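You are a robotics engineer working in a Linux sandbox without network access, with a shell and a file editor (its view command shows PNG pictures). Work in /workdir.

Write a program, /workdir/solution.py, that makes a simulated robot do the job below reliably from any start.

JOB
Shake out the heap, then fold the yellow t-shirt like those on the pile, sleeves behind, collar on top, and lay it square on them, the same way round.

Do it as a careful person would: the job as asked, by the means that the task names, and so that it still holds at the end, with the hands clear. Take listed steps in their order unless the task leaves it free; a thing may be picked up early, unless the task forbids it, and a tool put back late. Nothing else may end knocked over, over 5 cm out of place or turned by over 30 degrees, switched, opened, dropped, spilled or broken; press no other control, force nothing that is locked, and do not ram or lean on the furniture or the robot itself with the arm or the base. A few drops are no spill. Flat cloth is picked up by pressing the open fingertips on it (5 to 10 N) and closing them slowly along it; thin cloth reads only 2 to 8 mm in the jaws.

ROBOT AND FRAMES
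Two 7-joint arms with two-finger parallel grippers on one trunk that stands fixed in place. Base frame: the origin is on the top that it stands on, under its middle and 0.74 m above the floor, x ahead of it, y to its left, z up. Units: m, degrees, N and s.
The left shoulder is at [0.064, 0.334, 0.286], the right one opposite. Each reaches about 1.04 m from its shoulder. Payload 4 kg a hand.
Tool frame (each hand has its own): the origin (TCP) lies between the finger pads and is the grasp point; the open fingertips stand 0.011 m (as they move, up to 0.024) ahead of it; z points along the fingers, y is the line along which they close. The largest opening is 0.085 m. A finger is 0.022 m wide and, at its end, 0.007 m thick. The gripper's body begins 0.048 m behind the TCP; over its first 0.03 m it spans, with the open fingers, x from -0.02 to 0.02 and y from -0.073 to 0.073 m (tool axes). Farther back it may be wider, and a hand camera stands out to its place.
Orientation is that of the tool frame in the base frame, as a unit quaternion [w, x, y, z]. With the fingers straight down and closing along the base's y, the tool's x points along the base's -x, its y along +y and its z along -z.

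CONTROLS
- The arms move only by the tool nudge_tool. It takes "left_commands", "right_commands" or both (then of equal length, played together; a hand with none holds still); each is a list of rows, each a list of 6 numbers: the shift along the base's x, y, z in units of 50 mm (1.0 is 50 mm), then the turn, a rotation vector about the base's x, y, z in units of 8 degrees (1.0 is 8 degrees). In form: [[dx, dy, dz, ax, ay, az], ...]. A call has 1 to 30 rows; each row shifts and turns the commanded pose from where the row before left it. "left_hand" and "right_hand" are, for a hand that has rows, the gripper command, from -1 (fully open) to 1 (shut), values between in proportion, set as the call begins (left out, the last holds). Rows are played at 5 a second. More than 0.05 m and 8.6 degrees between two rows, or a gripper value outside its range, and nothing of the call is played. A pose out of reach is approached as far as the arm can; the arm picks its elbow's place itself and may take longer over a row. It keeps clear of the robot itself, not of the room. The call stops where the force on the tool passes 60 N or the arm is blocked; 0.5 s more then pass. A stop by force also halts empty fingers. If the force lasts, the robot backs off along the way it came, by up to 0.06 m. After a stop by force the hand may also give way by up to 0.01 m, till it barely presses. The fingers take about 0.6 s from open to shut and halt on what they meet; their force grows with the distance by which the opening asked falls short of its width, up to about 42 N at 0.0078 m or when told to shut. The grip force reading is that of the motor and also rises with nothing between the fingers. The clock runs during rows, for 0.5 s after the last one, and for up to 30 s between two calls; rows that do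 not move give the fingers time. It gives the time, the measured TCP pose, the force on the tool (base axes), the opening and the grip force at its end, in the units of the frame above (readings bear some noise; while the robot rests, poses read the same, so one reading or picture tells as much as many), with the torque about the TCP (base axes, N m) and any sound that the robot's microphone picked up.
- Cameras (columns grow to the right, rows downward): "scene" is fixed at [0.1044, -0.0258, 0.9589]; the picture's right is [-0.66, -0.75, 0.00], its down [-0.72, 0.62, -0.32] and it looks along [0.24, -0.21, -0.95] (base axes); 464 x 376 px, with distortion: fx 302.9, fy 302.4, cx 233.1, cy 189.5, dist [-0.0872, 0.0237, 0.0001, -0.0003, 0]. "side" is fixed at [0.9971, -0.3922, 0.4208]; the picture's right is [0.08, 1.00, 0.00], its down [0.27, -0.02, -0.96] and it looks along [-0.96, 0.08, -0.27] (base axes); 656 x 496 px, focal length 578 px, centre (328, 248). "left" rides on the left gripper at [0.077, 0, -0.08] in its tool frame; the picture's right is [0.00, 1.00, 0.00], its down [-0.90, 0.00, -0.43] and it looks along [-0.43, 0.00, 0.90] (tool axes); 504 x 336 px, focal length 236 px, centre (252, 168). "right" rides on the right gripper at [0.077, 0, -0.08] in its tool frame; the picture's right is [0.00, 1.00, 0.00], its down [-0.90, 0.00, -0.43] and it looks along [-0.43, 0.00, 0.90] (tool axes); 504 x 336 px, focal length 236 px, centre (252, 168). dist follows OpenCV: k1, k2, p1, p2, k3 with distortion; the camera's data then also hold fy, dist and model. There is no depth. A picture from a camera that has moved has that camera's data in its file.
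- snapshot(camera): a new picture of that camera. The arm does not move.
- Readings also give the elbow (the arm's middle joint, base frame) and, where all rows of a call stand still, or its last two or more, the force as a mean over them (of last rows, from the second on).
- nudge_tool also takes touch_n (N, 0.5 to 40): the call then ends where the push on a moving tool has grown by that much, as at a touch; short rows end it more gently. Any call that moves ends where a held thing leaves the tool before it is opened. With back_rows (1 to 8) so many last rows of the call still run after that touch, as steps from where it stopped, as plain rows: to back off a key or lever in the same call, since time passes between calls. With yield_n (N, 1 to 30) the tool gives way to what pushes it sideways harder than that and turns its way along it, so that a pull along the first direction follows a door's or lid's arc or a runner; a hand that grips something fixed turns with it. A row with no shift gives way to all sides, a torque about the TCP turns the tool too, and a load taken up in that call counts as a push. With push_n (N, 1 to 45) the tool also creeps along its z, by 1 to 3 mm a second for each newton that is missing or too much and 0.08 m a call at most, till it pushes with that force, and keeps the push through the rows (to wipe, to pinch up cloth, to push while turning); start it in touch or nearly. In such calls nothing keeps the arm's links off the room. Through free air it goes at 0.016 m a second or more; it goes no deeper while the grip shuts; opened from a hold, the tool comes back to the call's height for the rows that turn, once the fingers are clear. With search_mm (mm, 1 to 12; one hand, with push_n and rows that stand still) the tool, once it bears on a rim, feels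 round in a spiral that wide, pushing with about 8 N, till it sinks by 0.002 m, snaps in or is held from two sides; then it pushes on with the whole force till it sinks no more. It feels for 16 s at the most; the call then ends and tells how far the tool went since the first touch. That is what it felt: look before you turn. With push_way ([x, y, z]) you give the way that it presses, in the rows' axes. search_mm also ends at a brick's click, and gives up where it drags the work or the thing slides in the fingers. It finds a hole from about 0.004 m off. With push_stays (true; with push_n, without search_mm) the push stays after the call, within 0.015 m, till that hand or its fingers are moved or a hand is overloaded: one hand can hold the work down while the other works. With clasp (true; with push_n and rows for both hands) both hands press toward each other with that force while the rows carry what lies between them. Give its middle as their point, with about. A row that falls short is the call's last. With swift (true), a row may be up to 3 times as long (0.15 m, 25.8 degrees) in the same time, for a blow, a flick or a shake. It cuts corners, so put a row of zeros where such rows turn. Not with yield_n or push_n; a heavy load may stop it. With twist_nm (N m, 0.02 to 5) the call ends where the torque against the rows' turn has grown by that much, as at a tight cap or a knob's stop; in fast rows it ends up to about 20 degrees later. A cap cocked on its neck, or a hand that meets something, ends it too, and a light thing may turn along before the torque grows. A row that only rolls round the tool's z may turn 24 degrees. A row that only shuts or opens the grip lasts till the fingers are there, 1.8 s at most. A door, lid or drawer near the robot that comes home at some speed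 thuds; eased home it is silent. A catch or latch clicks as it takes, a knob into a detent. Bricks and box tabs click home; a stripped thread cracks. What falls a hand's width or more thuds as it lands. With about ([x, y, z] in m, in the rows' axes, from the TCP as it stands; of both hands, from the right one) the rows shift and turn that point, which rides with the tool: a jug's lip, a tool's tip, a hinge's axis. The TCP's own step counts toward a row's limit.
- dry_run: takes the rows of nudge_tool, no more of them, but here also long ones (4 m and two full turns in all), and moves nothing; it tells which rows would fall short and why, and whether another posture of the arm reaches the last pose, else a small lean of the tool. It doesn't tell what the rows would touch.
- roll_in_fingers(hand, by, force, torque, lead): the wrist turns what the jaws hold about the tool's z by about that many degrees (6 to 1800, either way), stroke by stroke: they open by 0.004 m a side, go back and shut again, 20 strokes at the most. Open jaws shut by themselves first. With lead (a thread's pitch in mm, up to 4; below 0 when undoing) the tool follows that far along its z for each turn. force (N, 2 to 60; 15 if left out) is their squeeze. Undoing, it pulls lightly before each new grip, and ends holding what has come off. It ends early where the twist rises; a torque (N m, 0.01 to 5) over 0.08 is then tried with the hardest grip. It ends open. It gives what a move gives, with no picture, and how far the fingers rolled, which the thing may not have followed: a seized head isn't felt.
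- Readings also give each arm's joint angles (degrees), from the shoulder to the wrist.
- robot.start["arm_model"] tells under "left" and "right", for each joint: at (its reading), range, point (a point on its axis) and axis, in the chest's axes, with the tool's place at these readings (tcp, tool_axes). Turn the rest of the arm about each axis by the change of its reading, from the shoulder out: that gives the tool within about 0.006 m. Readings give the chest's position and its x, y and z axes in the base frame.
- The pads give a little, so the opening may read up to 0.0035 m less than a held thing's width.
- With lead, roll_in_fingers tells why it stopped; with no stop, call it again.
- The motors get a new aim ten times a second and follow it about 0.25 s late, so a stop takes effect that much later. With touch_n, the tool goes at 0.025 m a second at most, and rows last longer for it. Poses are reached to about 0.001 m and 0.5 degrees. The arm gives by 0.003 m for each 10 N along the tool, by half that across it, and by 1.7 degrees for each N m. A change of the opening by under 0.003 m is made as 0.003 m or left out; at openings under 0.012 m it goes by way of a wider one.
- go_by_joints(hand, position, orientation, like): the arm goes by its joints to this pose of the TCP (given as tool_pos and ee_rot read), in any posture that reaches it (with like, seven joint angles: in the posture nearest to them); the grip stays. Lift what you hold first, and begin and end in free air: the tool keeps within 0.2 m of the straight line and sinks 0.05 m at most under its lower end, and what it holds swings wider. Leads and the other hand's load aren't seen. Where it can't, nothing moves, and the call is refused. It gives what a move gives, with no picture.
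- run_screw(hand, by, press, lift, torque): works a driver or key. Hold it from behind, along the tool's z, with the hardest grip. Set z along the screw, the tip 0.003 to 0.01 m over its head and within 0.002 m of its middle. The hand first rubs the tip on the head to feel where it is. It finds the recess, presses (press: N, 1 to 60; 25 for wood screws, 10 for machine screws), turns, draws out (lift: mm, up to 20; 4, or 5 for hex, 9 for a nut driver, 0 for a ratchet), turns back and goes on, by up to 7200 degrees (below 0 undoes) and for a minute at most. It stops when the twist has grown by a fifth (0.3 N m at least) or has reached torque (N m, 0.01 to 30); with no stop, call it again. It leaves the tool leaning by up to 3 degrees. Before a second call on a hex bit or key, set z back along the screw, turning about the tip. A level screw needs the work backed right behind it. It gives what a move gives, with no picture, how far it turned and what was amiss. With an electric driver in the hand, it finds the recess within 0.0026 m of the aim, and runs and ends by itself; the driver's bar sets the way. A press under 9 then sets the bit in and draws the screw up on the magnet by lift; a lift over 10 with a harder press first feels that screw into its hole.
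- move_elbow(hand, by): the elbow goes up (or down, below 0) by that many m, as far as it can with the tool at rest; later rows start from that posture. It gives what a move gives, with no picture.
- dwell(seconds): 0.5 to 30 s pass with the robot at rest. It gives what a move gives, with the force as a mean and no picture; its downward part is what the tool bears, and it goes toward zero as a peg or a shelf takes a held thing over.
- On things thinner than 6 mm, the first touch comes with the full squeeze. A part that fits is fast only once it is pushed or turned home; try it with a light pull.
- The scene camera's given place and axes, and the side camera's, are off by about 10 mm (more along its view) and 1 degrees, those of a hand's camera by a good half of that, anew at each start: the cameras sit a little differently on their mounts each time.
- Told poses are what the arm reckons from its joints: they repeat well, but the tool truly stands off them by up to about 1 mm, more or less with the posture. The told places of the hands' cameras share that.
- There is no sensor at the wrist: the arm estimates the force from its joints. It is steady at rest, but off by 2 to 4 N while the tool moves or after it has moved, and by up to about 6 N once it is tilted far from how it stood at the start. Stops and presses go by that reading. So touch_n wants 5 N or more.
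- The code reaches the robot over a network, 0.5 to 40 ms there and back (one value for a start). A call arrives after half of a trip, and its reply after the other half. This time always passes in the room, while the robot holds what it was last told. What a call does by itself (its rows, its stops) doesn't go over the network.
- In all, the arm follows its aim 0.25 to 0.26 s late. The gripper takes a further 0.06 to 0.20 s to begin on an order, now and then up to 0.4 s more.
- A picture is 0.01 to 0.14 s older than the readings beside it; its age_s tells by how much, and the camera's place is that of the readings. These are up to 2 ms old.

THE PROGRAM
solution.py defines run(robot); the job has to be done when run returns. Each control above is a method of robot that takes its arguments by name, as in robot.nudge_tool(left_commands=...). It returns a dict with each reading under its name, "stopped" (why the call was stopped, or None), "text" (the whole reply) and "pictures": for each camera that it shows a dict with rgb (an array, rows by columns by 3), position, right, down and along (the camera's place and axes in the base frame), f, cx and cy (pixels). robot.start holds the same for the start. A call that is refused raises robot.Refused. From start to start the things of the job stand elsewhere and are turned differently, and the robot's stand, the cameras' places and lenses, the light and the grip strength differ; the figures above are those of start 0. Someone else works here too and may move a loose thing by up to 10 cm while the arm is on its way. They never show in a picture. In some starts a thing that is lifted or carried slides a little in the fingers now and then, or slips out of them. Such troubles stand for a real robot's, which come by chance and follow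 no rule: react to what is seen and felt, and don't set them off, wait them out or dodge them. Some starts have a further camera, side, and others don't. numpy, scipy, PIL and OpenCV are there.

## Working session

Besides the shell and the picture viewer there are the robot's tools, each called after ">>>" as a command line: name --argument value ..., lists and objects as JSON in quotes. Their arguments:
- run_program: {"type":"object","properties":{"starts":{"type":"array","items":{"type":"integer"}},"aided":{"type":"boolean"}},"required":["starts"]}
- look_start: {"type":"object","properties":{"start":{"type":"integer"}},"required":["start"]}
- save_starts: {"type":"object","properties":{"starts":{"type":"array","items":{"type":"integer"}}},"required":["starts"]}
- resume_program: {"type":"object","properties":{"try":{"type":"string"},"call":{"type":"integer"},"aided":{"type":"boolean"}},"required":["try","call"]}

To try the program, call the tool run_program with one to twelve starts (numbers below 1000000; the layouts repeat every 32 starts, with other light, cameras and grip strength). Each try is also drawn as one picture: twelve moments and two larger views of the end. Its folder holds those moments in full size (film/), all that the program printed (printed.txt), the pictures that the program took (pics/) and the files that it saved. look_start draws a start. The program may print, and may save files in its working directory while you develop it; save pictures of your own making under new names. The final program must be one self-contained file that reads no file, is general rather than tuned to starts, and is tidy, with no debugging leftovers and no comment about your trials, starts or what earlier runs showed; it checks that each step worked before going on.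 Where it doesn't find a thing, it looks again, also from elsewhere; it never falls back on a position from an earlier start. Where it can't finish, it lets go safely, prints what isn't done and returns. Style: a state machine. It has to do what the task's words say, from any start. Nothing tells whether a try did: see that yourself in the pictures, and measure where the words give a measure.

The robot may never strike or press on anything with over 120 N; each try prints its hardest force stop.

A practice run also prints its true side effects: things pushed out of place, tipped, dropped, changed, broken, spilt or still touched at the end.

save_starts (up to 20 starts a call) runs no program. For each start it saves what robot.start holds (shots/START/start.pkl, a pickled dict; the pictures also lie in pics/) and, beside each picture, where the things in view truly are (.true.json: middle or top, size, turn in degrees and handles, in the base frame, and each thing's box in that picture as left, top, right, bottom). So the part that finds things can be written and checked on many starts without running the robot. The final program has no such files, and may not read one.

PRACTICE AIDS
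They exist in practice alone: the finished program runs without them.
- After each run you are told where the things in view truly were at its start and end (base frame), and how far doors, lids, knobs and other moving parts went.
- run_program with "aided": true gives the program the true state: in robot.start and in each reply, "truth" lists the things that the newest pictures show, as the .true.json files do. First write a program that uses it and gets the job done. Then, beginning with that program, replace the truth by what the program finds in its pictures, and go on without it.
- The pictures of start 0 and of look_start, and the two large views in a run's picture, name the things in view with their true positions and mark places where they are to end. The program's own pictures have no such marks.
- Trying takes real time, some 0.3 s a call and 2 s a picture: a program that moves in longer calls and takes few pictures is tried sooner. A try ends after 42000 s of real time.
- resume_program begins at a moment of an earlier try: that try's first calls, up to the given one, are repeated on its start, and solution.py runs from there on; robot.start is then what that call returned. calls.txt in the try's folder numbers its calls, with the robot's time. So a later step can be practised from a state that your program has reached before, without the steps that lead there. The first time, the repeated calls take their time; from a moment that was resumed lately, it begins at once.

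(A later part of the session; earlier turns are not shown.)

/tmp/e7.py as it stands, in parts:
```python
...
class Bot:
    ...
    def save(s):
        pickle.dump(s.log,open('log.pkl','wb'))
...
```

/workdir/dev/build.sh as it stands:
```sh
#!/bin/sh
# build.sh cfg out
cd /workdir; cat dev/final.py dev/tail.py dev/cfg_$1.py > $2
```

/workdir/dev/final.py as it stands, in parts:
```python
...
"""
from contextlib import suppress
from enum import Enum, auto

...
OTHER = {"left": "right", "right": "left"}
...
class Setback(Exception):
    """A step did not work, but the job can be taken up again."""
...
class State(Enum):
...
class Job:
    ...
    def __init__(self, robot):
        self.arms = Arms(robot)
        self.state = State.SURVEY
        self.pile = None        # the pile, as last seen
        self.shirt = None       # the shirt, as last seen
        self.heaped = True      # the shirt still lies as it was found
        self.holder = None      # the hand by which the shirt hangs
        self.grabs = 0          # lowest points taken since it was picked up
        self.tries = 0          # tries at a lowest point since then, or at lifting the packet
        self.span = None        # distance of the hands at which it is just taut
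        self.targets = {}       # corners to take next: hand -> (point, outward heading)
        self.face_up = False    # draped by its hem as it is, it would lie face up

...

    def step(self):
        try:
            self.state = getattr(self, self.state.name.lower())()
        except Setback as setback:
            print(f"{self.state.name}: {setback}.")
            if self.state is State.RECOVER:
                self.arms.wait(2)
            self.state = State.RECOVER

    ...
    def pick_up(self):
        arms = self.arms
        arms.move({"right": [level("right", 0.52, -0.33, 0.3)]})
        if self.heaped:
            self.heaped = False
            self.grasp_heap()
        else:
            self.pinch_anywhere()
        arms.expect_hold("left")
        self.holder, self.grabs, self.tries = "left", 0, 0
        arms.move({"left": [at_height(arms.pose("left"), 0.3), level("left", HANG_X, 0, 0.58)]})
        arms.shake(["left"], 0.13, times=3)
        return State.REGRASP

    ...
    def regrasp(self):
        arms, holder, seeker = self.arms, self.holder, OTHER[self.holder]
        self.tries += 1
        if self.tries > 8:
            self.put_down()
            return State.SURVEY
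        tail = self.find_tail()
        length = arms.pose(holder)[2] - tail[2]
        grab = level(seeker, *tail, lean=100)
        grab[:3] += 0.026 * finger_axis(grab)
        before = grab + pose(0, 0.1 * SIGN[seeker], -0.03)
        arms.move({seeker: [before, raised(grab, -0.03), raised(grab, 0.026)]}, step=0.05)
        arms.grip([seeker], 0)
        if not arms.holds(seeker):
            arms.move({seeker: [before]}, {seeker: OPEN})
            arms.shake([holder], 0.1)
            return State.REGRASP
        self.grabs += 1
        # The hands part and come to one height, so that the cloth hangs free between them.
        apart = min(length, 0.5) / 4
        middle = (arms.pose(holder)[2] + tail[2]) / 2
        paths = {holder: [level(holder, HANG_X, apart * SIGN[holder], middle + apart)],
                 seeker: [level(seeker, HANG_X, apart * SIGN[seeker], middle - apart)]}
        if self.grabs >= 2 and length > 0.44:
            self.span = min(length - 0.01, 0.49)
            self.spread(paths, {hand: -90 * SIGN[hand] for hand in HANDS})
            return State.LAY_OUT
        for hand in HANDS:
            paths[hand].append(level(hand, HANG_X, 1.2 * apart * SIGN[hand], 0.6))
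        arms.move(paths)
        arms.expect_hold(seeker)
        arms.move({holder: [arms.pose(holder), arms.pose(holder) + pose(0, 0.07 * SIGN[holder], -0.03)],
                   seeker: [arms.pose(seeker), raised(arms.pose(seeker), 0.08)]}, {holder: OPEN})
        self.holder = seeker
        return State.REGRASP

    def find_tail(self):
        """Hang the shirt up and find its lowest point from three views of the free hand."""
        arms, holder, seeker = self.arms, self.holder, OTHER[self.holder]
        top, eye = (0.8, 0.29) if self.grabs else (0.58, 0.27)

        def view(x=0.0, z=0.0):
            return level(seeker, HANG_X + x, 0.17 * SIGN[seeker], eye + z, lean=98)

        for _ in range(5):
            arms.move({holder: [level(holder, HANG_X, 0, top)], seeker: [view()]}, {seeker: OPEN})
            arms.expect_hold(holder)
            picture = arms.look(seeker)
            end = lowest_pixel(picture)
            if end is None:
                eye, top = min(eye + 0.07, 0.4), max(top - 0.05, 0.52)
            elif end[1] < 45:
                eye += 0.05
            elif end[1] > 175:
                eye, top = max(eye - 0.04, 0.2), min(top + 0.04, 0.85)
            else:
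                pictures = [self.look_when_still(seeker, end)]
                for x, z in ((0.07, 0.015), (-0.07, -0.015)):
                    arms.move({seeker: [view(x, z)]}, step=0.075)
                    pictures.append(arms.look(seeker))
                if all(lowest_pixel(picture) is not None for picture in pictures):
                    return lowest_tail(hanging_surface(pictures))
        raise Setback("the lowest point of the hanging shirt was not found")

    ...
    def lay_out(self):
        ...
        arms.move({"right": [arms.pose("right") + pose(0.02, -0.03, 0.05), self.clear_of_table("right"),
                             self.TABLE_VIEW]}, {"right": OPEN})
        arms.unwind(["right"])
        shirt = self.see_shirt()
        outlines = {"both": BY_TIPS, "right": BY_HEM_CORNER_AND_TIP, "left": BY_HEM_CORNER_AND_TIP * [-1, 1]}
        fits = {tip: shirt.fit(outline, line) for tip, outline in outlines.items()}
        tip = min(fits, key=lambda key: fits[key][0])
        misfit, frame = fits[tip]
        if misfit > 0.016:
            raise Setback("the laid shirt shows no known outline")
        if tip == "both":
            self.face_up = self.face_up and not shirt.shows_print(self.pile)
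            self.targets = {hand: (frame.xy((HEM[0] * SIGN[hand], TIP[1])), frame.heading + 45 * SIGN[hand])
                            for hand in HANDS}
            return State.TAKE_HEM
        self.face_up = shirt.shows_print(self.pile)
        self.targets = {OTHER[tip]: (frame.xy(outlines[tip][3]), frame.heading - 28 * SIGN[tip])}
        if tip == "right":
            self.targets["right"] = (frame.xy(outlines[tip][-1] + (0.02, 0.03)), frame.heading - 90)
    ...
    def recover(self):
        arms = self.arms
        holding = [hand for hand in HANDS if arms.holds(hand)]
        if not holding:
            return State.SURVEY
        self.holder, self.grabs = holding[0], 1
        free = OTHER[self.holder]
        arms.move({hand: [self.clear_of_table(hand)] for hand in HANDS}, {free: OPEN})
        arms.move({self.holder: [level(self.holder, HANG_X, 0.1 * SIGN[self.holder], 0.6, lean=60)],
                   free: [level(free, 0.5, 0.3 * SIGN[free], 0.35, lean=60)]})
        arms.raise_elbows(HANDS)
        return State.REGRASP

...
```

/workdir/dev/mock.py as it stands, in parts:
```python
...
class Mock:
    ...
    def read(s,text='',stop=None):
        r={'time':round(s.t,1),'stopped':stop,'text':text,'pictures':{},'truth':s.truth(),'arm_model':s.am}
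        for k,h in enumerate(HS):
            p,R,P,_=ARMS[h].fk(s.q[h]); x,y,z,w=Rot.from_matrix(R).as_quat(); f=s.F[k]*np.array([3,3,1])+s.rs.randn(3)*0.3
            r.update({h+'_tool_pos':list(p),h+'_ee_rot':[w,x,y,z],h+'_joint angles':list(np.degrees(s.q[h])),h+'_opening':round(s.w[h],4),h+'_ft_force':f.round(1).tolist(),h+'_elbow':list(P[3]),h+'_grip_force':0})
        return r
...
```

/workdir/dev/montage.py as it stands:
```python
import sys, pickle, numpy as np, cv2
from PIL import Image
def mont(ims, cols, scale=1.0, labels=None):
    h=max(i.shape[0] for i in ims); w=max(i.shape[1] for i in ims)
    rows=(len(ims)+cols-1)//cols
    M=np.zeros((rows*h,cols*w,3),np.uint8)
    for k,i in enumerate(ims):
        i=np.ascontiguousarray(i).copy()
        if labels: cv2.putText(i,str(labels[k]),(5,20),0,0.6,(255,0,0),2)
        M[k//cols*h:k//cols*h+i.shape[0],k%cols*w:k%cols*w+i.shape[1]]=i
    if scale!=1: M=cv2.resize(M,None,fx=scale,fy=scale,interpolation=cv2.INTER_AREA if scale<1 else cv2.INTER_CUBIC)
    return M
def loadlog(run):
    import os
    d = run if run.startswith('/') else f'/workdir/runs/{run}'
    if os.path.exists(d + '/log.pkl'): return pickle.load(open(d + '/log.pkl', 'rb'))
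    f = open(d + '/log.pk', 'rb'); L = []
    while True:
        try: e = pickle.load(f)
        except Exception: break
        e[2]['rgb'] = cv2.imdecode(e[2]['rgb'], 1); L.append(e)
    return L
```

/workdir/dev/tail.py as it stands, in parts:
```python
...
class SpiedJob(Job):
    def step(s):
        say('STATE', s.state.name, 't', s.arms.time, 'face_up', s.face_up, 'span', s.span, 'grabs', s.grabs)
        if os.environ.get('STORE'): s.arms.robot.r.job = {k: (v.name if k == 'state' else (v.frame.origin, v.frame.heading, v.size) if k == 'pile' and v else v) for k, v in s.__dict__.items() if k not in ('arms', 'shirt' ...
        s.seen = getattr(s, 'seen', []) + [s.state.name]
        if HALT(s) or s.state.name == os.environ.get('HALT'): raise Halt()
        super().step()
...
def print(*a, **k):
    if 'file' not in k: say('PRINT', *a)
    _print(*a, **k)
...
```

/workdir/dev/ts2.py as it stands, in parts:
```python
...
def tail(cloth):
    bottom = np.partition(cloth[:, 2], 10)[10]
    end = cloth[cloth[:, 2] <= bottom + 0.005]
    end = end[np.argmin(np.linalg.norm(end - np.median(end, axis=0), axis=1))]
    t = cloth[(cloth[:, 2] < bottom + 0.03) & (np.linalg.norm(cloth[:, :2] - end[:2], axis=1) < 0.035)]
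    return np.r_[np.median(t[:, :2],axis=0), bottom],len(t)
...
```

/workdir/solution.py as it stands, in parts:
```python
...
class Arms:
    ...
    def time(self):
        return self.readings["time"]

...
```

```bash
cd /workdir; sed -n 140,340p runs/m2/log.txt | grep "STATE\|>\|snap\|truth" | cut -c1-200
```

```text
STATE LAY_OUT t 37.0 face_up False span 0.4411549669024471 grabs 2
48 snap right  idx 15
      truth [[0.23, -0.383, 0.007], [0.346, -0.28, 0.005], [0.278, 0.091, 0.003], [0.431, -0.1, 0.001]] [0.256, 0.085, 0.035] 0 0.087
   > fit (np.float64(0.0253), '[0.247, -0.209] 2.0', 'print', 0)
   > fit (np.float64(0.0213), '[0.093, -0.123] 16.0', 'print', 0)
   > fit (np.float64(0.0147), '[0.11, -0.149] 2.0', 'print', 0)
STATE TAKE_TIPS t 46.4 face_up False span 0.4411549669024471 grabs 2
   > corner (None, 'near', array([ 0.451, -0.225]), -26)
STATE RECOVER t 46.4 face_up False span 0.4411549669024471 grabs 2
STATE REGRASP t 49.0 face_up False span 0.4411549669024471 grabs 1
52 snap right  idx 16
      truth [[0.412, -0.007, 0.319], [0.465, -0.051, 0.384], [0.43, 0.037, 0.693], [0.395, 0.014, 0.5]] [0.426, 0.027, 0.753] 0 0.811
   > lowest_pixel [238.6 125. ]
54 snap right  idx 17
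      truth [[0.402, 0.057, 0.32], [0.457, -0.003, 0.377], [0.435, 0.041, 0.694], [0.39, 0.03, 0.501]] [0.427, 0.03, 0.754] 0 0.811
   > lowest_pixel [235.5 119. ]
56 snap right  idx 18
      truth [[0.407, 0.026, 0.318], [0.47, -0.018, 0.379], [0.433, 0.038, 0.693], [0.394, 0.039, 0.501]] [0.427, 0.033, 0.755] 0 0.811
   > lowest_pixel [235.8 123. ]
58 snap right  idx 19
      truth [[0.404, 0.036, 0.319], [0.464, -0.017, 0.378], [0.432, 0.037, 0.693], [0.392, 0.018, 0.5]] [0.425, 0.028, 0.754] 0 0.811
   > lowest_pixel [235.6 121. ]
60 snap right  idx 20
      truth [[0.403, 0.039, 0.319], [0.467, -0.011, 0.378], [0.431, 0.038, 0.693], [0.395, 0.039, 0.501]] [0.427, 0.031, 0.754] 0 0.811
62 snap right  idx 21
      truth [[0.408, 0.033, 0.319], [0.468, -0.016, 0.379], [0.431, 0.038, 0.693], [0.395, 0.033, 0.5]] [0.427, 0.03, 0.754] 0 0.811
   > lowest_pixel [235.6 121. ]
   > lowest_pixel [184.1 132. ]
   > lowest_pixel [290.1 110. ]
   > lowest_tail [0.42  0.03  0.321]
STATE LAY_OUT t 59.2 face_up False span 0.4690338742527504 grabs 2
70 snap right  idx 22
      truth [[0.243, -0.358, 0.002], [0.404, -0.242, 0.001], [0.305, 0.093, 0.012], [0.41, -0.098, 0.001]] [0.253, 0.089, 0.033] 0 0.087
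   > fit (np.float64(0.0253), '[0.241, -0.088] 4.0', 'print', 0)
   > fit (np.float64(0.0192), '[0.134, -0.06] -18.0', 'print', 0)
   > fit (np.float64(0.0149), '[0.105, -0.145] 0.0', 'print', 0)
STATE TAKE_TIPS t 66.6 face_up False span 0.4690338742527504 grabs 2
   > corner (array([ 0.397, -0.243]), 'near', array([ 0.443, -0.233]), -28)
72 snap right  idx 23
      truth [[0.243, -0.358, 0.002], [0.404, -0.242, 0.001], [0.305, 0.093, 0.012], [0.41, -0.098, 0.001]] [0.253, 0.089, 0.033] 0 0.087
   > corner (array([ 0.403, -0.243]), 'near', array([ 0.397, -0.243]), -28)
STATE LAY_OUT t 74.5 face_up False span 0.4 grabs 2
82 snap right  idx 24
      truth [[0.516, -0.303, 0.001], [0.242, -0.327, 0.005], [0.281, 0.03, 0.003], [0.501, 0.09, 0.001]] [0.249, 0.089, 0.053] 0 0.087
   > fit (np.float64(0.0169), '[0.107, -0.176] 6.0', 'print', 0)
   > fit (np.float64(0.0165), '[0.187, -0.096] 18.0', 'print', 0)
   > fit (np.float64(0.0132), '[0.174, -0.151] -12.0', 'print', 0)
STATE TAKE_TIPS t 83.9 face_up False span 0.4 grabs 2
   > corner (array([ 0.506, -0.302]), 'near', array([ 0.486, -0.308]), -40)
84 snap right  idx 25
      truth [[0.516, -0.303, 0.001], [0.242, -0.327, 0.005], [0.281, 0.031, 0.003], [0.501, 0.09, 0.001]] [0.249, 0.089, 0.053] 0 0.087
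   > corner (array([ 0.515, -0.304]), 'near', array([ 0.506, -0.302]), -40)
STATE LAY_OUT t 91.8 face_up False span 0.4506914147673615 grabs 2
93 snap right  idx 26
      truth [[0.215, -0.394, 0.001], [0.482, -0.208, 0.001], [0.317, 0.102, 0.04], [0.445, -0.08, 0.001]] [0.25, 0.088, 0.03] 0 0.087
   > fit (np.float64(0.024), '[0.237, -0.11] 12.0', 'print', 0)
   > fit (np.float64(0.015), '[0.158, -0.084] -18.0', 'print', 0)
   > fit (np.float64(0.0127), '[0.136, -0.166] 4.0', 'print', 0)
STATE TAKE_TIPS t 99.2 face_up False span 0.4506914147673615 grabs 2
   > corner (array([ 0.473, -0.212]), 'near', array([ 0.48, -0.23]), -24)
95 snap right  idx 27
      truth [[0.215, -0.393, 0.001], [0.482, -0.208, 0.001], [0.317, 0.101, 0.039], [0.445, -0.08, 0.001]] [0.25, 0.088, 0.03] 0 0.087
   > corner (array([ 0.481, -0.211]), 'near', array([ 0.473, -0.212]), -24)
STATE LAY_OUT t 107.1 face_up False span 0.4 grabs 2
```

```bash
cd /workdir; python3 - <<'E'
import sys; sys.path.insert(0,'dev')
from montage import *
L=loadlog('m2'); idx=[i for i,l in enumerate(L) if l[0]=='LAY_OUT'][:8]; print(idx)
Image.fromarray(mont([L[i][2]['rgb'] for i in idx],4,0.95,idx)).save('view/a.png')
E
```

```text
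[15, 22, 24, 26, 28, 30, 32, 34]
```

View /workdir/view/a.png

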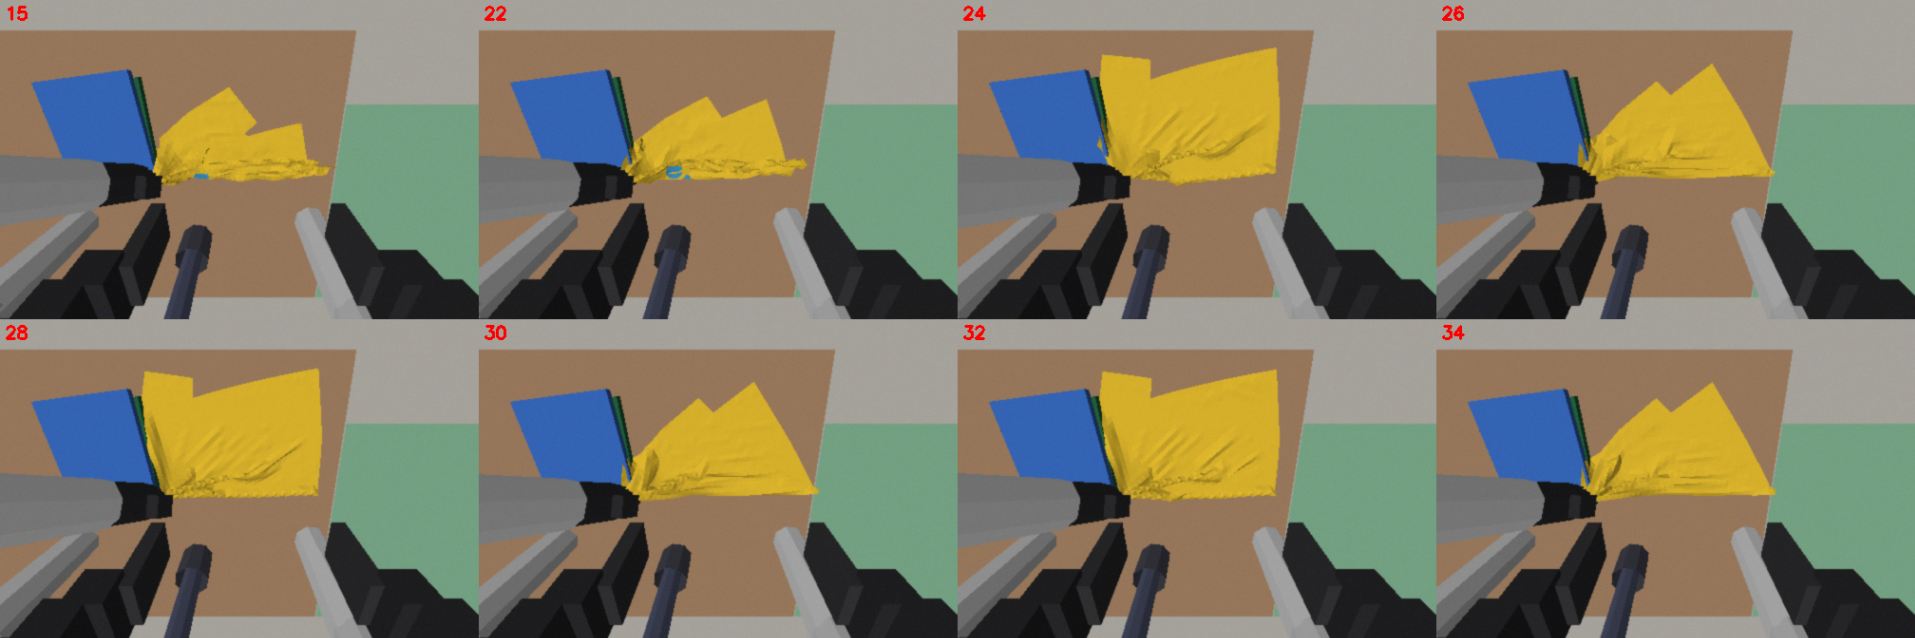

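```bash
cd /workdir; python3 - <<'E'
s=open('dev/final.py').read()
def rep(a,b,n=1):
    global s
    assert s.count(a)==n,(a,s.count(a)); s=s.replace(a,b)
rep('''        self.tries = 0          # tries at a lowest point since then, or at lifting the packet
''','''        self.drop = None        # how far it is expected to hang down from that hand
        self.visits = Counter()  # how often each state was entered since it was picked up
''')
rep('from contextlib import suppress\n','from collections import Counter\nfrom contextlib import suppress\n')
rep('''    def step(self):
        try:
''','''    def step(self):
        self.visits[self.state] += 1
        try:
''')
rep('''self.holder, self.grabs, self.tries = "left", 0, 0''','''self.holder, self.grabs, self.drop = "left", 0, 0.3
        self.visits.clear()''')
rep('''        self.tries += 1
        if self.tries > 8:
''','''        if self.visits[State.REGRASP] > 10:
''')
rep('''        self.grabs += 1
''','''        self.holder, self.grabs, self.drop = seeker, self.grabs + 1, 0.5
''')
rep('''        if self.grabs >= 2 and length > 0.44:
''','''        if self.grabs >= 2 and length > 0.485 or self.grabs >= 3 and length > 0.44:
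            self.visits[State.TAKE_TIPS] = 0
''')
rep('''        self.holder = seeker
        return State.REGRASP''','''        return State.REGRASP''')
rep('''        top, eye = (0.8, 0.29) if self.grabs else (0.58, 0.27)
''','''        top, eye = self.drop + 0.29, 0.28
''')
rep('''        if misfit > 0.016:
            raise Setback("the laid shirt shows no known outline")
''','''        if misfit > 0.011:
            raise Setback("the laid shirt shows no known outline")
''')
rep('''        arms = self.arms
        if "left" in self.targets:
''','''        arms = self.arms
        if self.visits[State.TAKE_TIPS] > 3:
            raise Setback("taking the sleeve tips does not bare the hem")
        if "left" in self.targets:
''')
rep('''        self.tries = 0
        return State.STACK''','''        self.visits[State.STACK] = 0
        return State.STACK''')
rep('''            self.tries += 1
            if self.tries > 2:
''','''            if self.visits[State.STACK] > 2:
''')
rep('''        self.holder, self.grabs = holding[0], 1
''','''        # A corner just taken as the lowest point is worth keeping; any other hold is replaced.
        self.grabs = 2 if self.holder in holding and self.grabs >= 2 and self.visits[State.RECOVER] < 2 else 1
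        self.holder, self.drop = self.holder if self.holder in holding else holding[0], 0.48
''')
open('dev/final.py','w').write(s)
E
grep -n "grabs" dev/final.py
```

```text
582:        self.grabs = 0          # lowest points taken since it was picked up
675:        self.holder, self.grabs, self.drop = "left", 0, 0.3
726:        self.holder, self.grabs, self.drop = seeker, self.grabs + 1, 0.5
732:        if self.grabs >= 2 and length > 0.485 or self.grabs >= 3 and length > 0.44:
1097:        self.grabs = 2 if self.holder in holding and self.grabs >= 2 and self.visits[State.RECOVER] < 2 else 1
```

```bash
cd /workdir; python3 - <<'E'
s=open('dev/final.py').read()
a=s.index('        # A corner just taken as the lowest point'); b=s.index('        free = OTHER[self.holder]')
s=s[:a]+'''        self.holder, self.grabs, self.drop = self.holder if self.holder in holding else holding[0], 1, 0.48
'''+s[b:]
open('dev/final.py','w').write(s)
t=open('dev/tail.py').read()
t=t.replace("if k not in ('arms', 'shirt')","if k not in ('arms', 'shirt', 'visits')")
open('dev/tail.py','w').write(t)
E
sh dev/build.sh mock mock/p.py; cd mock; (REC=2 HALT=STACK timeout 400 python3 ../dev/mock.py /workdir/mock/p.py 5 heap m1 > o1.txt 2>&1 &
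REC=2 HALT=STACK timeout 400 python3 ../dev/mock.py /workdir/mock/p.py 2 heap m2 > o2.txt 2>&1; wait); cat o1.txt o2.txt; grep -n "SHORT\|STATE\|fit" ../runs/m1/log.txt ../runs/m2/log.txt | cut -c1-150
```

```text
halted at STACK
m1 sim 145 real 192 x -0.008 0.231 (-.122 .122) y -0.547 -0.295 (.1075) z 0.001 0.023 neck [ 0.186 -0.411  0.001]
[(98.7, 'OWNBASE right')]
LAY_OUT: the laid shirt shows no known outline.
LAY_OUT: the laid shirt shows no known outline.
LAY_OUT: the laid shirt shows no known outline.
halted at RECOVER
m2 sim 125 real 232 x -0.197 0.046 (-.122 .122) y -0.518 -0.011 (.1075) z 0.001 0.104 neck [-0.063 -0.081  0.05 ]
[]
../runs/m1/log.txt:1:STATE SURVEY t 0 face_up False span None grabs 0
../runs/m1/log.txt:11:STATE PICK_UP t 2.7 face_up False span None grabs 0
../runs/m1/log.txt:30:STATE REGRASP t 14.8 face_up False span None grabs 0
../runs/m1/log.txt:75:STATE REGRASP t 24.7 face_up False span None grabs 1
../runs/m1/log.txt:143:STATE LAY_OUT t 36.3 face_up False span 0.49 grabs 2
../runs/m1/log.txt:161:   > fit (np.float64(0.0188), '[0.123, -0.06] -18.0', 'print', 505)
../runs/m1/log.txt:162:   > fit (np.float64(0.0049), '[0.196, -0.061] -10.0', 'print', 505)
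../runs/m1/log.txt:163:   > fit (np.float64(0.0174), '[0.156, -0.137] 2.0', 'print', 505)
../runs/m1/log.txt:164:STATE TAKE_TIPS t 45.7 face_up True span 0.49 grabs 2
../runs/m1/log.txt:192:STATE LAY_OUT t 54.7 face_up True span 0.43373125257367995 grabs 2
../runs/m1/log.txt:210:   > fit (np.float64(0.0044), '[0.166, -0.123] -2.0', 'print', 0)
../runs/m1/log.txt:211:   > fit (np.float64(0.0119), '[0.25, -0.16] 18.0', 'print', 0)
../runs/m1/log.txt:212:   > fit (np.float64(0.0107), '[0.251, -0.12] -18.0', 'print', 0)
../runs/m1/log.txt:213:STATE TAKE_HEM t 64.1 face_up True span 0.43373125257367995 grabs 2
../runs/m1/log.txt:244:STATE TURN_OVER t 74.4 face_up True span 0.2901304347826087 grabs 2
../runs/m1/log.txt:259:STATE TAKE_HEM t 82.6 face_up False span 0.2901304347826087 grabs 2
../runs/m1/log.txt:287:STATE DRAPE t 93.0 face_up False span 0.276 grabs 2
../runs/m1/log.txt:313:STATE FOLD_LEFT t 103.0 face_up False span 0.276 grabs 2
../runs/m1/log.txt:346:STATE FOLD_RIGHT t 116.6 face_up False span 0.276 grabs 2
../runs/m1/log.txt:379:STATE FOLD_HALF t 130.6 face_up False span 0.276 grabs 2
../runs/m1/log.txt:416:STATE STACK t 144.5 face_up False span 0.276 grabs 2
../runs/m2/log.txt:1:STATE SURVEY t 0 face_up False span None grabs 0
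../runs/m2/log.txt:11:STATE PICK_UP t 2.7 face_up False span None grabs 0
../runs/m2/log.txt:30:STATE REGRASP t 15.2 face_up False span None grabs 0
../runs/m2/log.txt:81:STATE REGRASP t 25.9 face_up False span None grabs 1
../runs/m2/log.txt:145:STATE REGRASP t 37.6 face_up False span None grabs 2
../runs/m2/log.txt:205:STATE LAY_OUT t 49.0 face_up False span 0.4542490563332499 grabs 3
../runs/m2/log.txt:223:   > fit (np.float64(0.0258), '[0.25, -0.167] 14.0', 'print', 8)
../runs/m2/log.txt:224:   > fit (np.float64(0.0326), '[0.103, -0.094] 2.0', 'print', 8)
../runs/m2/log.txt:225:   > fit (np.float64(0.0263), '[0.104, -0.129] 2.0', 'print', 8)
../runs/m2/log.txt:227:STATE RECOVER t 58.4 face_up False span 0.4542490563332499 grabs 3
../runs/m2/log.txt:234:STATE REGRASP t 61.0 face_up False span 0.4542490563332499 grabs 1
../runs/m2/log.txt:291:STATE REGRASP t 72.1 face_up False span 0.4542490563332499 grabs 2
../runs/m2/log.txt:359:STATE LAY_OUT t 83.5 face_up False span 0.47276116866199747 grabs 3
../runs/m2/log.txt:374:   > fit (np.float64(0.0257), '[0.259, -0.153] 16.0', 'print', 159)
../runs/m2/log.txt:375:   > fit (np.float64(0.0268), '[0.127, -0.022] -18.0', 'print', 159)
../runs/m2/log.txt:376:   > fit (np.float64(0.0223), '[0.102, -0.107] 12.0', 'print', 159)
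../runs/m2/log.txt:378:STATE RECOVER t 90.9 face_up False span 0.47276116866199747 grabs 3
../runs/m2/log.txt:388:STATE REGRASP t 94.5 face_up False span 0.47276116866199747 grabs 1
../runs/m2/log.txt:439:STATE REGRASP t 105.0 face_up False span 0.47276116866199747 grabs 2
../runs/m2/log.txt:500:STATE LAY_OUT t 116.0 face_up False span 0.49 grabs 3
../runs/m2/log.txt:518:   > fit (np.float64(0.0254), '[0.26, -0.149] 16.0', 'print', 0)
../runs/m2/log.txt:519:   > fit (np.float64(0.0214), '[0.092, -0.077] 18.0', 'print', 0)
../runs/m2/log.txt:520:   > fit (np.float64(0.0159), '[0.103, -0.103] 12.0', 'print', 0)
../runs/m2/log.txt:522:STATE RECOVER t 125.4 face_up False span 0.49 grabs 3
```

```bash
cd /workdir; cat > dev/cfg_real.py <<'E'
def WATCH(state, k):
    if state.name == 'STACK': return _CAMS + ['left', 'right']
    return True
def HALT(job):
    real = _time.time() - job.arms.robot.t0
    return (job.state.name == 'RECOVER' and (real > 4500 or 'STACK' in job.seen)) or (real > 9500 and job.state.value < State.FOLD_HALF.value)
def SETUP(job):
    global _CAMS
    _CAMS = [c for c in job.arms.robot.cams if c in ('side', 'scene')]
E
sh dev/build.sh real solution.py; python3 -c "import ast;ast.parse(open('solution.py').read())"
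```

```text
(no output)
```

>>> run_program --starts '[0,1,2,3,10,19]' --aided true

```text
start 0: the program ran to its end; ended at 205 s after 221 calls; force stops 2, the hardest at 74 N; side effects: tw tee is still touched; picture: runs/014_start0/film.png
truly, at the start (base frame, m): yellow t-shirt middle [0.324, -0.142, 0.035], its own corners (two of the hem, then the upper outer ends) [[0.243, -0.138, 0.002], [0.319, -0.119, 0.001], [0.341, -0.24, 0.001], [0.263, -0.069, 0.003]], the middle of its top edge [0.415, -0.195, 0.002], 17% lying open; blue plug middle [0.345, -0.614, 0.006], turned 90.0 degrees; red plug middle [0.307, -0.626, 0.006], turned 90.0 degrees; yellow plug middle [0.269, -0.614, 0.006], turned 90.0 degrees; brown plug middle [0.231, -0.626, 0.006], turned 90.0 degrees; green plug middle [0.193, -0.602, 0.006], turned 90.0 degrees
truly, at the end (base frame, m): yellow t-shirt middle [0.349, -0.099, 0.03], its own corners (two of the hem, then the upper outer ends) [[0.336, -0.15, 0.155], [0.389, -0.094, 0.033], [0.41, -0.101, 0.017], [0.408, -0.049, 0.027]], the middle of its top edge [0.503, -0.109, 0.002], 28% lying open; folded blue t-shirt middle [0.375, 0.314, 0.031], turned 90.0 degrees; folded green t-shirt middle [0.367, 0.311, 0.01], turned 87.0 degrees
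FOLD_HALF: a move was stopped (stopped in row 2 (left hand): the force on the tool passed its limit at 74 N (the readings are from after the stop) (hand on the other arm); the commanded pose is now the measured one).
RECOVER: a move was stopped (stopped in row 2 (left hand): the force on the tool passed its limit at 72 N (the readings are from after the stop) (hand on the other arm); the commanded pose is now the measured one).
halted at RECOVER

start 1: the program ran to its end; ended at 196 s after 187 calls; force stops 0; side effects: tw tee is still touched; picture: runs/014_start1/film.png
truly, at the start (base frame, m): yellow t-shirt middle [0.325, -0.164, 0.037], its own corners (two of the hem, then the upper outer ends) [[0.337, -0.232, 0.002], [0.307, -0.187, 0.002], [0.315, -0.054, 0.001], [0.388, -0.178, 0.005]], the middle of its top edge [0.332, -0.13, 0.058], 16% lying open; blue plug middle [0.345, -0.614, 0.006], turned 90.0 degrees; red plug middle [0.307, -0.626, 0.006], turned 90.0 degrees; yellow plug middle [0.269, -0.614, 0.006], turned 90.0 degrees; brown plug middle [0.231, -0.626, 0.006], turned 90.0 degrees; green plug middle [0.193, -0.602, 0.006], turned 90.0 degrees; folded blue t-shirt middle [0.373, 0.204, 0.031], turned 84.0 degrees
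truly, at the end (base frame, m): yellow t-shirt middle [0.372, -0.08, 0.023], its own corners (two of the hem, then the upper outer ends) [[0.41, -0.112, 0.083], [0.424, -0.033, 0.061], [0.416, -0.07, 0.008], [0.408, -0.053, 0.016]], the middle of its top edge [0.498, -0.118, 0.002], 27% lying open; folded blue t-shirt middle [0.373, 0.204, 0.031], turned 84.0 degrees; folded green t-shirt middle [0.364, 0.206, 0.01], turned 82.0 degrees
FOLD_HALF: a hand did not get where it was sent.
halted at RECOVER

start 2: the program ran to its end; ended at 213 s after 228 calls; force stops 0; side effects: none; picture: runs/014_start2/film.png
truly, at the start (base frame, m): yellow t-shirt middle [0.325, -0.164, 0.037], its own corners (two of the hem, then the upper outer ends) [[0.337, -0.232, 0.002], [0.307, -0.188, 0.002], [0.315, -0.054, 0.001], [0.388, -0.178, 0.005]], the middle of its top edge [0.331, -0.13, 0.058], 16% lying open; blue plug middle [0.345, -0.614, 0.006], turned 90.0 degrees; red plug middle [0.307, -0.626, 0.006], turned 90.0 degrees; yellow plug middle [0.269, -0.614, 0.006], turned 90.0 degrees; brown plug middle [0.231, -0.626, 0.006], turned 90.0 degrees; green plug middle [0.193, -0.602, 0.006], turned 90.0 degrees
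truly, at the end (base frame, m): yellow t-shirt middle [0.361, 0.294, 0.058], its own corners (two of the hem, then the upper outer ends) [[0.255, 0.241, 0.047], [0.268, 0.39, 0.061], [0.359, 0.287, 0.082], [0.345, 0.298, 0.063]], the middle of its top edge [0.266, 0.326, 0.059], 25% lying open; folded blue t-shirt middle [0.344, 0.289, 0.031], turned 72.0 degrees; folded green t-shirt middle [0.334, 0.288, 0.01], turned 69.0 degrees
The shirt lies folded on the pile.

start 3: the program ran to its end; ended at 149 s after 150 calls; force stops 0; side effects: tw tee is still touched; picture: runs/014_start3/film.png
truly, at the start (base frame, m): yellow t-shirt middle [0.305, -0.14, 0.037], its own corners (two of the hem, then the upper outer ends) [[0.293, -0.072, 0.002], [0.323, -0.117, 0.002], [0.315, -0.25, 0.001], [0.242, -0.126, 0.005]], the middle of its top edge [0.298, -0.174, 0.058], 16% lying open; blue plug middle [0.345, -0.614, 0.006], turned 90.0 degrees; red plug middle [0.307, -0.626, 0.006], turned 90.0 degrees; yellow plug middle [0.269, -0.614, 0.006], turned 90.0 degrees; brown plug middle [0.231, -0.626, 0.006], turned 90.0 degrees; green plug middle [0.193, -0.602, 0.006], turned 90.0 degrees
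truly, at the end (base frame, m): yellow t-shirt middle [0.263, -0.098, 0.019], its own corners (two of the hem, then the upper outer ends) [[0.2, -0.381, 0.004], [0.408, -0.142, 0.002], [0.223, 0.176, 0.066], [0.4, -0.228, 0.005]], the middle of its top edge [0.297, 0.036, 0.004], 34% lying open; folded green t-shirt middle [0.36, 0.308, 0.01], turned 90.0 degrees; folded blue t-shirt middle [0.37, 0.315, 0.031], turned 93.0 degrees
LAY_OUT: the laid shirt shows no known outline.
LAY_OUT: the laid shirt shows no known outline.
halted at RECOVER

start 10: the program ran to its end; ended at 223 s after 245 calls; force stops 0; side effects: none; picture: runs/014_start10/film.png
truly, at the start (base frame, m): yellow t-shirt middle [0.306, -0.162, 0.035], its own corners (two of the hem, then the upper outer ends) [[0.387, -0.167, 0.002], [0.311, -0.185, 0.001], [0.289, -0.064, 0.001], [0.367, -0.235, 0.003]], the middle of its top edge [0.215, -0.109, 0.002], 17% lying open; blue plug middle [0.345, -0.614, 0.006], turned 90.0 degrees; red plug middle [0.307, -0.626, 0.006], turned 90.0 degrees; yellow plug middle [0.269, -0.614, 0.006], turned 90.0 degrees; brown plug middle [0.231, -0.626, 0.006], turned 90.0 degrees; green plug middle [0.193, -0.602, 0.006], turned 90.0 degrees
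truly, at the end (base frame, m): yellow t-shirt middle [0.31, 0.35, 0.056], its own corners (two of the hem, then the upper outer ends) [[0.226, 0.276, 0.051], [0.207, 0.327, 0.053], [0.294, 0.306, 0.063], [0.284, 0.304, 0.064]], the middle of its top edge [0.199, 0.312, 0.053], 25% lying open; folded blue t-shirt middle [0.29, 0.334, 0.031], turned 119.0 degrees; folded green t-shirt middle [0.284, 0.326, 0.01], turned 116.0 degrees
The shirt lies folded on the pile.

start 19: the program ran to its end; ended at 225 s after 225 calls; force stops 0; side effects: none; picture: runs/014_start19/film.png
truly, at the start (base frame, m): yellow t-shirt middle [0.305, -0.14, 0.037], its own corners (two of the hem, then the upper outer ends) [[0.293, -0.072, 0.002], [0.323, -0.117, 0.002], [0.315, -0.25, 0.001], [0.242, -0.126, 0.005]], the middle of its top edge [0.298, -0.174, 0.058], 16% lying open; blue plug middle [0.345, -0.614, 0.006], turned 90.0 degrees; red plug middle [0.307, -0.626, 0.006], turned 90.0 degrees; yellow plug middle [0.269, -0.614, 0.006], turned 90.0 degrees; brown plug middle [0.231, -0.626, 0.006], turned 90.0 degrees; green plug middle [0.193, -0.602, 0.006], turned 90.0 degrees; folded blue t-shirt middle [0.307, 0.212, 0.031], turned 80.0 degrees
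truly, at the end (base frame, m): yellow t-shirt middle [0.352, -0.148, 0.005], its own corners (two of the hem, then the upper outer ends) [[0.084, -0.24, 0.016], [0.116, -0.048, 0.014], [0.451, -0.165, 0.022], [0.462, -0.316, 0.013]], the middle of its top edge [0.568, -0.151, -0.009], 73% lying open; blue plug middle [0.345, -0.614, 0.006], turned 90.0 degrees; red plug middle [0.307, -0.626, 0.006], turned 90.0 degrees; yellow plug middle [0.269, -0.614, 0.006], turned 90.0 degrees; brown plug middle [0.231, -0.626, 0.006], turned 90.0 degrees; green plug middle [0.193, -0.602, 0.006], turned 90.0 degrees
LAY_OUT: the laid shirt shows no known outline.
FOLD_RIGHT: a hand did not get where it was sent.
halted at RECOVER
```

```bash
cd /workdir; for s in 0 1 2 3 10 19; do echo "== $s"; grep "STATE\|PRINT\|SHORT\|> fit\|REFUSED\|stop [^N]" runs/014_start$s/log.txt | cut -c1-150; grep "real" runs/014_start$s/log.txt | tail -1 | cut -c1-90; done
```

```text
== 0
STATE SURVEY t 0.0 face_up False span None grabs 0
STATE PICK_UP t 3.5 face_up False span None grabs 0
STATE REGRASP t 20.4 face_up False span None grabs 0
STATE REGRASP t 32.6 face_up False span None grabs 1
STATE REGRASP t 52.3 face_up False span None grabs 2
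STATE REGRASP t 70.5 face_up False span None grabs 2
STATE LAY_OUT t 81.4 face_up False span 0.49 grabs 3
   > fit (np.float64(0.0146), '[0.133, -0.04] -16.0', 'print', 0)
   > fit (np.float64(0.0033), '[0.209, -0.09] 4.0', 'print', 0)
   > fit (np.float64(0.0189), '[0.245, -0.154] 16.0', 'print', 0)
STATE TAKE_TIPS t 101.9 face_up False span 0.49 grabs 3
   > _misses SHORT 0.007 at 8 of 8
STATE LAY_OUT t 114.3 face_up False span 0.46 grabs 3
   > fit (np.float64(0.003), '[0.19, -0.146] 2.0', 'print', 0)
   > fit (np.float64(0.0196), '[0.247, -0.15] 18.0', 'print', 0)
   > fit (np.float64(0.0167), '[0.256, -0.121] -18.0', 'print', 0)
STATE TAKE_HEM t 124.2 face_up False span 0.46 grabs 3
STATE DRAPE t 141.1 face_up False span 0.306 grabs 3
STATE FOLD_LEFT t 152.0 face_up False span 0.306 grabs 3
STATE FOLD_RIGHT t 167.9 face_up False span 0.306 grabs 3
STATE FOLD_HALF t 186.4 face_up False span 0.306 grabs 3
   > _misses SHORT 0.017 at 2 of 2
   > _misses SHORT 0.016 at 2 of 2
   > _misses SHORT 0.018 at 10 of 10
   > _misses SHORT 0.021 at 10 of 10
211 FOLD_HALF nudge 5  t 199.0 real 4430 stop stopped in row 2 (left hand): the force on the tool passed its limit at 74 N (the readings are from afte
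PRINT FOLD_HALF: a move was stopped (stopped in row 2 (left hand): the force on the tool passed its limit at 74 N (the readings are from after the sto
STATE RECOVER t 199.0 face_up False span 0.306 grabs 3
   > _misses SHORT 0.013 at 1 of 1
   > _misses SHORT 0.013 at 1 of 1
217 RECOVER nudge 10  t 202.0 real 4508 stop stopped in row 2 (left hand): the force on the tool passed its limit at 72 N (the readings are from after
PRINT RECOVER: a move was stopped (stopped in row 2 (left hand): the force on the tool passed its limit at 72 N (the readings are from after the stop)
STATE RECOVER t 204.5 face_up False span 0.306 grabs 1
PRINT halted at RECOVER
219 RECOVER dwell 0  t 204.5 real 4567 stop None
== 1
STATE SURVEY t 0.0 face_up False span None grabs 0
STATE PICK_UP t 4.4 face_up False span None grabs 0
STATE REGRASP t 23.1 face_up False span None grabs 0
STATE REGRASP t 37.0 face_up False span None grabs 1
STATE REGRASP t 51.7 face_up False span None grabs 2
STATE LAY_OUT t 65.4 face_up False span 0.4591487457989801 grabs 3
   > fit (np.float64(0.0223), '[0.234, -0.086] 10.0', 'print', 0)
   > fit (np.float64(0.0165), '[0.156, -0.073] -18.0', 'print', 0)
   > fit (np.float64(0.0064), '[0.156, -0.165] 10.0', 'print', 0)
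STATE TAKE_TIPS t 76.1 face_up False span 0.4591487457989801 grabs 3
STATE LAY_OUT t 88.9 face_up False span 0.4 grabs 3
   > fit (np.float64(0.0033), '[0.18, -0.135] 0.0', 'print', 48)
   > fit (np.float64(0.0173), '[0.246, -0.151] 18.0', 'print', 48)
   > fit (np.float64(0.0132), '[0.259, -0.112] -18.0', 'print', 48)
STATE TAKE_HEM t 106.5 face_up False span 0.4 grabs 3
STATE DRAPE t 123.4 face_up False span 0.306 grabs 3
STATE FOLD_LEFT t 135.1 face_up False span 0.306 grabs 3
STATE FOLD_RIGHT t 150.0 face_up False span 0.306 grabs 3
STATE FOLD_HALF t 171.3 face_up False span 0.306 grabs 3
   > _misses SHORT 0.014 at 11 of 11
   > _misses SHORT 0.010 at 11 of 11
   > _misses SHORT 0.086 at 2 of 4
   > _misses SHORT 0.074 at 2 of 4
PRINT FOLD_HALF: a hand did not get where it was sent.
STATE RECOVER t 196.1 face_up False span 0.306 grabs 3
PRINT halted at RECOVER
184 FOLD_HALF nudge 4  t 196.1 real 4887 stop None
== 2
STATE SURVEY t 0.0 face_up False span None grabs 0
STATE PICK_UP t 4.3 face_up False span None grabs 0
STATE REGRASP t 25.3 face_up False span None grabs 0
STATE REGRASP t 45.6 face_up False span None grabs 1
STATE LAY_OUT t 62.5 face_up False span 0.4858625161260205 grabs 2
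   > fit (np.float64(0.0198), '[0.11, -0.136] 18.0', 'print', 0)
   > fit (np.float64(0.0191), '[0.161, -0.022] -18.0', 'print', 0)
   > fit (np.float64(0.0034), '[0.17, -0.115] 4.0', 'print', 0)
STATE TAKE_TIPS t 73.7 face_up False span 0.4858625161260205 grabs 2
STATE LAY_OUT t 81.8 face_up False span 0.4236996050981318 grabs 2
   > fit (np.float64(0.0019), '[0.186, -0.139] -2.0', 'print', 0)
   > fit (np.float64(0.0166), '[0.252, -0.164] 18.0', 'print', 0)
   > fit (np.float64(0.0166), '[0.253, -0.13] -18.0', 'print', 0)
STATE TAKE_HEM t 97.2 face_up False span 0.4236996050981318 grabs 2
   > _misses SHORT 0.007 at 8 of 8
STATE DRAPE t 114.8 face_up False span 0.306 grabs 2
STATE FOLD_LEFT t 127.3 face_up False span 0.306 grabs 2
   > _misses SHORT 0.007 at 8 of 8
STATE FOLD_RIGHT t 146.7 face_up False span 0.306 grabs 2
STATE FOLD_HALF t 164.4 face_up False span 0.306 grabs 2
STATE STACK t 187.9 face_up False span 0.306 grabs 2
   > _misses SHORT 0.006 at 7 of 7
STATE INSPECT t 210.5 face_up False span 0.306 grabs 2
PRINT The shirt lies folded on the pile.
224 INSPECT nudge 7 left_hand=-1 right_hand=-1 t 213.3 real 4897 stop None
== 3
STATE SURVEY t 0.0 face_up False span None grabs 0
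STATE PICK_UP t 4.4 face_up False span None grabs 0
STATE REGRASP t 23.2 face_up False span None grabs 0
STATE REGRASP t 39.9 face_up False span None grabs 1
STATE REGRASP t 56.5 face_up False span None grabs 2
STATE LAY_OUT t 71.7 face_up False span 0.46492142689545146 grabs 3
   > fit (np.float64(0.0237), '[0.241, -0.088] 4.0', 'print', 32)
   > fit (np.float64(0.0187), '[0.107, -0.112] -4.0', 'print', 32)
   > fit (np.float64(0.0056), '[0.112, -0.199] 10.0', 'print', 32)
STATE TAKE_TIPS t 90.7 face_up False span 0.46492142689545146 grabs 3
STATE LAY_OUT t 99.9 face_up False span 0.4 grabs 3
   > fit (np.float64(0.0185), '[0.248, -0.101] -2.0', 'print', 211)
   > fit (np.float64(0.0204), '[0.131, -0.071] -12.0', 'print', 211)
   > fit (np.float64(0.0145), '[0.209, -0.207] 8.0', 'print', 211)
PRINT LAY_OUT: the laid shirt shows no known outline.
STATE RECOVER t 114.6 face_up False span 0.4 grabs 3
STATE REGRASP t 121.5 face_up False span 0.4 grabs 1
STATE LAY_OUT t 138.3 face_up False span 0.47517610777906705 grabs 2
   > fit (np.float64(0.024), '[0.255, -0.053] -10.0', 'print', 28)
   > fit (np.float64(0.0176), '[0.107, -0.086] -8.0', 'print', 28)
   > fit (np.float64(0.0177), '[0.093, -0.134] -16.0', 'print', 28)
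PRINT LAY_OUT: the laid shirt shows no known outline.
STATE RECOVER t 148.8 face_up False span 0.47517610777906705 grabs 2
PRINT halted at RECOVER
146 LAY_OUT nudge 8 right_hand=-1 t 148.8 real 4524 stop None
== 10
STATE SURVEY t 0.0 face_up False span None grabs 0
STATE PICK_UP t 4.4 face_up False span None grabs 0
STATE REGRASP t 23.1 face_up False span None grabs 0
STATE REGRASP t 39.6 face_up False span None grabs 1
STATE REGRASP t 53.9 face_up False span None grabs 2
STATE LAY_OUT t 72.0 face_up False span 0.45078279122747905 grabs 3
   > fit (np.float64(0.0207), '[0.215, -0.149] -4.0', 'print', 0)
   > fit (np.float64(0.0188), '[0.143, -0.235] 18.0', 'print', 0)
   > fit (np.float64(0.0061), '[0.142, -0.146] -18.0', 'print', 0)
STATE TAKE_TIPS t 91.4 face_up False span 0.45078279122747905 grabs 3
STATE LAY_OUT t 100.0 face_up False span 0.44758717438330237 grabs 3
   > fit (np.float64(0.002), '[0.159, -0.139] 4.0', 'print', 0)
   > fit (np.float64(0.013), '[0.235, -0.133] 18.0', 'print', 0)
   > fit (np.float64(0.0104), '[0.241, -0.111] -16.0', 'print', 0)
STATE TAKE_HEM t 110.0 face_up False span 0.44758717438330237 grabs 3
STATE DRAPE t 126.9 face_up False span 0.306 grabs 3
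STATE FOLD_LEFT t 139.9 face_up False span 0.306 grabs 3
STATE FOLD_RIGHT t 159.3 face_up False span 0.306 grabs 3
STATE FOLD_HALF t 174.6 face_up False span 0.306 grabs 3
STATE STACK t 192.0 face_up False span 0.306 grabs 3
STATE INSPECT t 219.5 face_up False span 0.306 grabs 3
PRINT The shirt lies folded on the pile.
241 INSPECT nudge 8 left_hand=-1 right_hand=-1 t 222.8 real 5618 stop None
== 19
STATE SURVEY t 0.0 face_up False span None grabs 0
STATE PICK_UP t 4.5 face_up False span None grabs 0
STATE REGRASP t 24.0 face_up False span None grabs 0
STATE REGRASP t 37.3 face_up False span None grabs 1
STATE REGRASP t 54.4 face_up False span None grabs 2
STATE LAY_OUT t 68.0 face_up False span 0.4686509442501424 grabs 3
   > fit (np.float64(0.0254), '[0.26, -0.101] -16.0', 'print', 24)
   > fit (np.float64(0.0177), '[0.11, -0.115] -16.0', 'print', 24)
   > fit (np.float64(0.0195), '[0.098, -0.198] -6.0', 'print', 24)
PRINT LAY_OUT: the laid shirt shows no known outline.
STATE RECOVER t 88.9 face_up False span 0.4686509442501424 grabs 3
STATE REGRASP t 95.7 face_up False span 0.4686509442501424 grabs 1
STATE REGRASP t 112.0 face_up False span 0.4686509442501424 grabs 2
STATE LAY_OUT t 128.0 face_up False span 0.4658497485906839 grabs 3
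   > fit (np.float64(0.0214), '[0.24, -0.12] 12.0', 'print', 0)
   > fit (np.float64(0.0182), '[0.131, -0.071] -12.0', 'print', 0)
   > fit (np.float64(0.003), '[0.147, -0.165] 4.0', 'print', 0)
STATE TAKE_TIPS t 139.4 face_up False span 0.4658497485906839 grabs 3
STATE LAY_OUT t 149.3 face_up False span 0.41798957577129753 grabs 3
   > fit (np.float64(0.0052), '[0.143, -0.173] 10.0', 'print', 0)
   > fit (np.float64(0.017), '[0.212, -0.141] 18.0', 'print', 0)
   > fit (np.float64(0.01), '[0.229, -0.118] -14.0', 'print', 0)
STATE TAKE_HEM t 169.1 face_up False span 0.41798957577129753 grabs 3
STATE DRAPE t 185.9 face_up False span 0.306 grabs 3
STATE FOLD_LEFT t 199.4 face_up False span 0.306 grabs 3
   > _misses SHORT 0.007 at 9 of 9
STATE FOLD_RIGHT t 219.1 face_up False span 0.306 grabs 3
   > _misses SHORT 0.032 at 8 of 8
   > _misses SHORT 0.012 at 8 of 8
   > _misses SHORT 0.064 at 1 of 2
   > _misses SHORT 0.065 at 1 of 2
PRINT FOLD_RIGHT: a hand did not get where it was sent.
STATE RECOVER t 224.9 face_up False span 0.306 grabs 3
PRINT halted at RECOVER
222 FOLD_RIGHT nudge 3  t 224.9 real 5786 stop None
```

```bash
cd /workdir; python3 - <<'E'
import sys; sys.path.insert(0,'dev')
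from montage import *
ims=[];lab=[]
for s in (2,10):
    L=loadlog(f'014_start{s}')
    for tag,cam in (('DRAPE','right'),('FOLD_RIGHT','right'),('FOLD_HALF','right'),('INSPECT','left')):
        i=[i for i,l in enumerate(L) if l[0]==tag and l[1]==cam][-1]; ims.append(L[i][2]['rgb']); lab.append(f'{s} {i} {tag}')
Image.fromarray(mont(ims,4,0.98,lab)).save('view/a.png')
E
```

```text
(no output)
```

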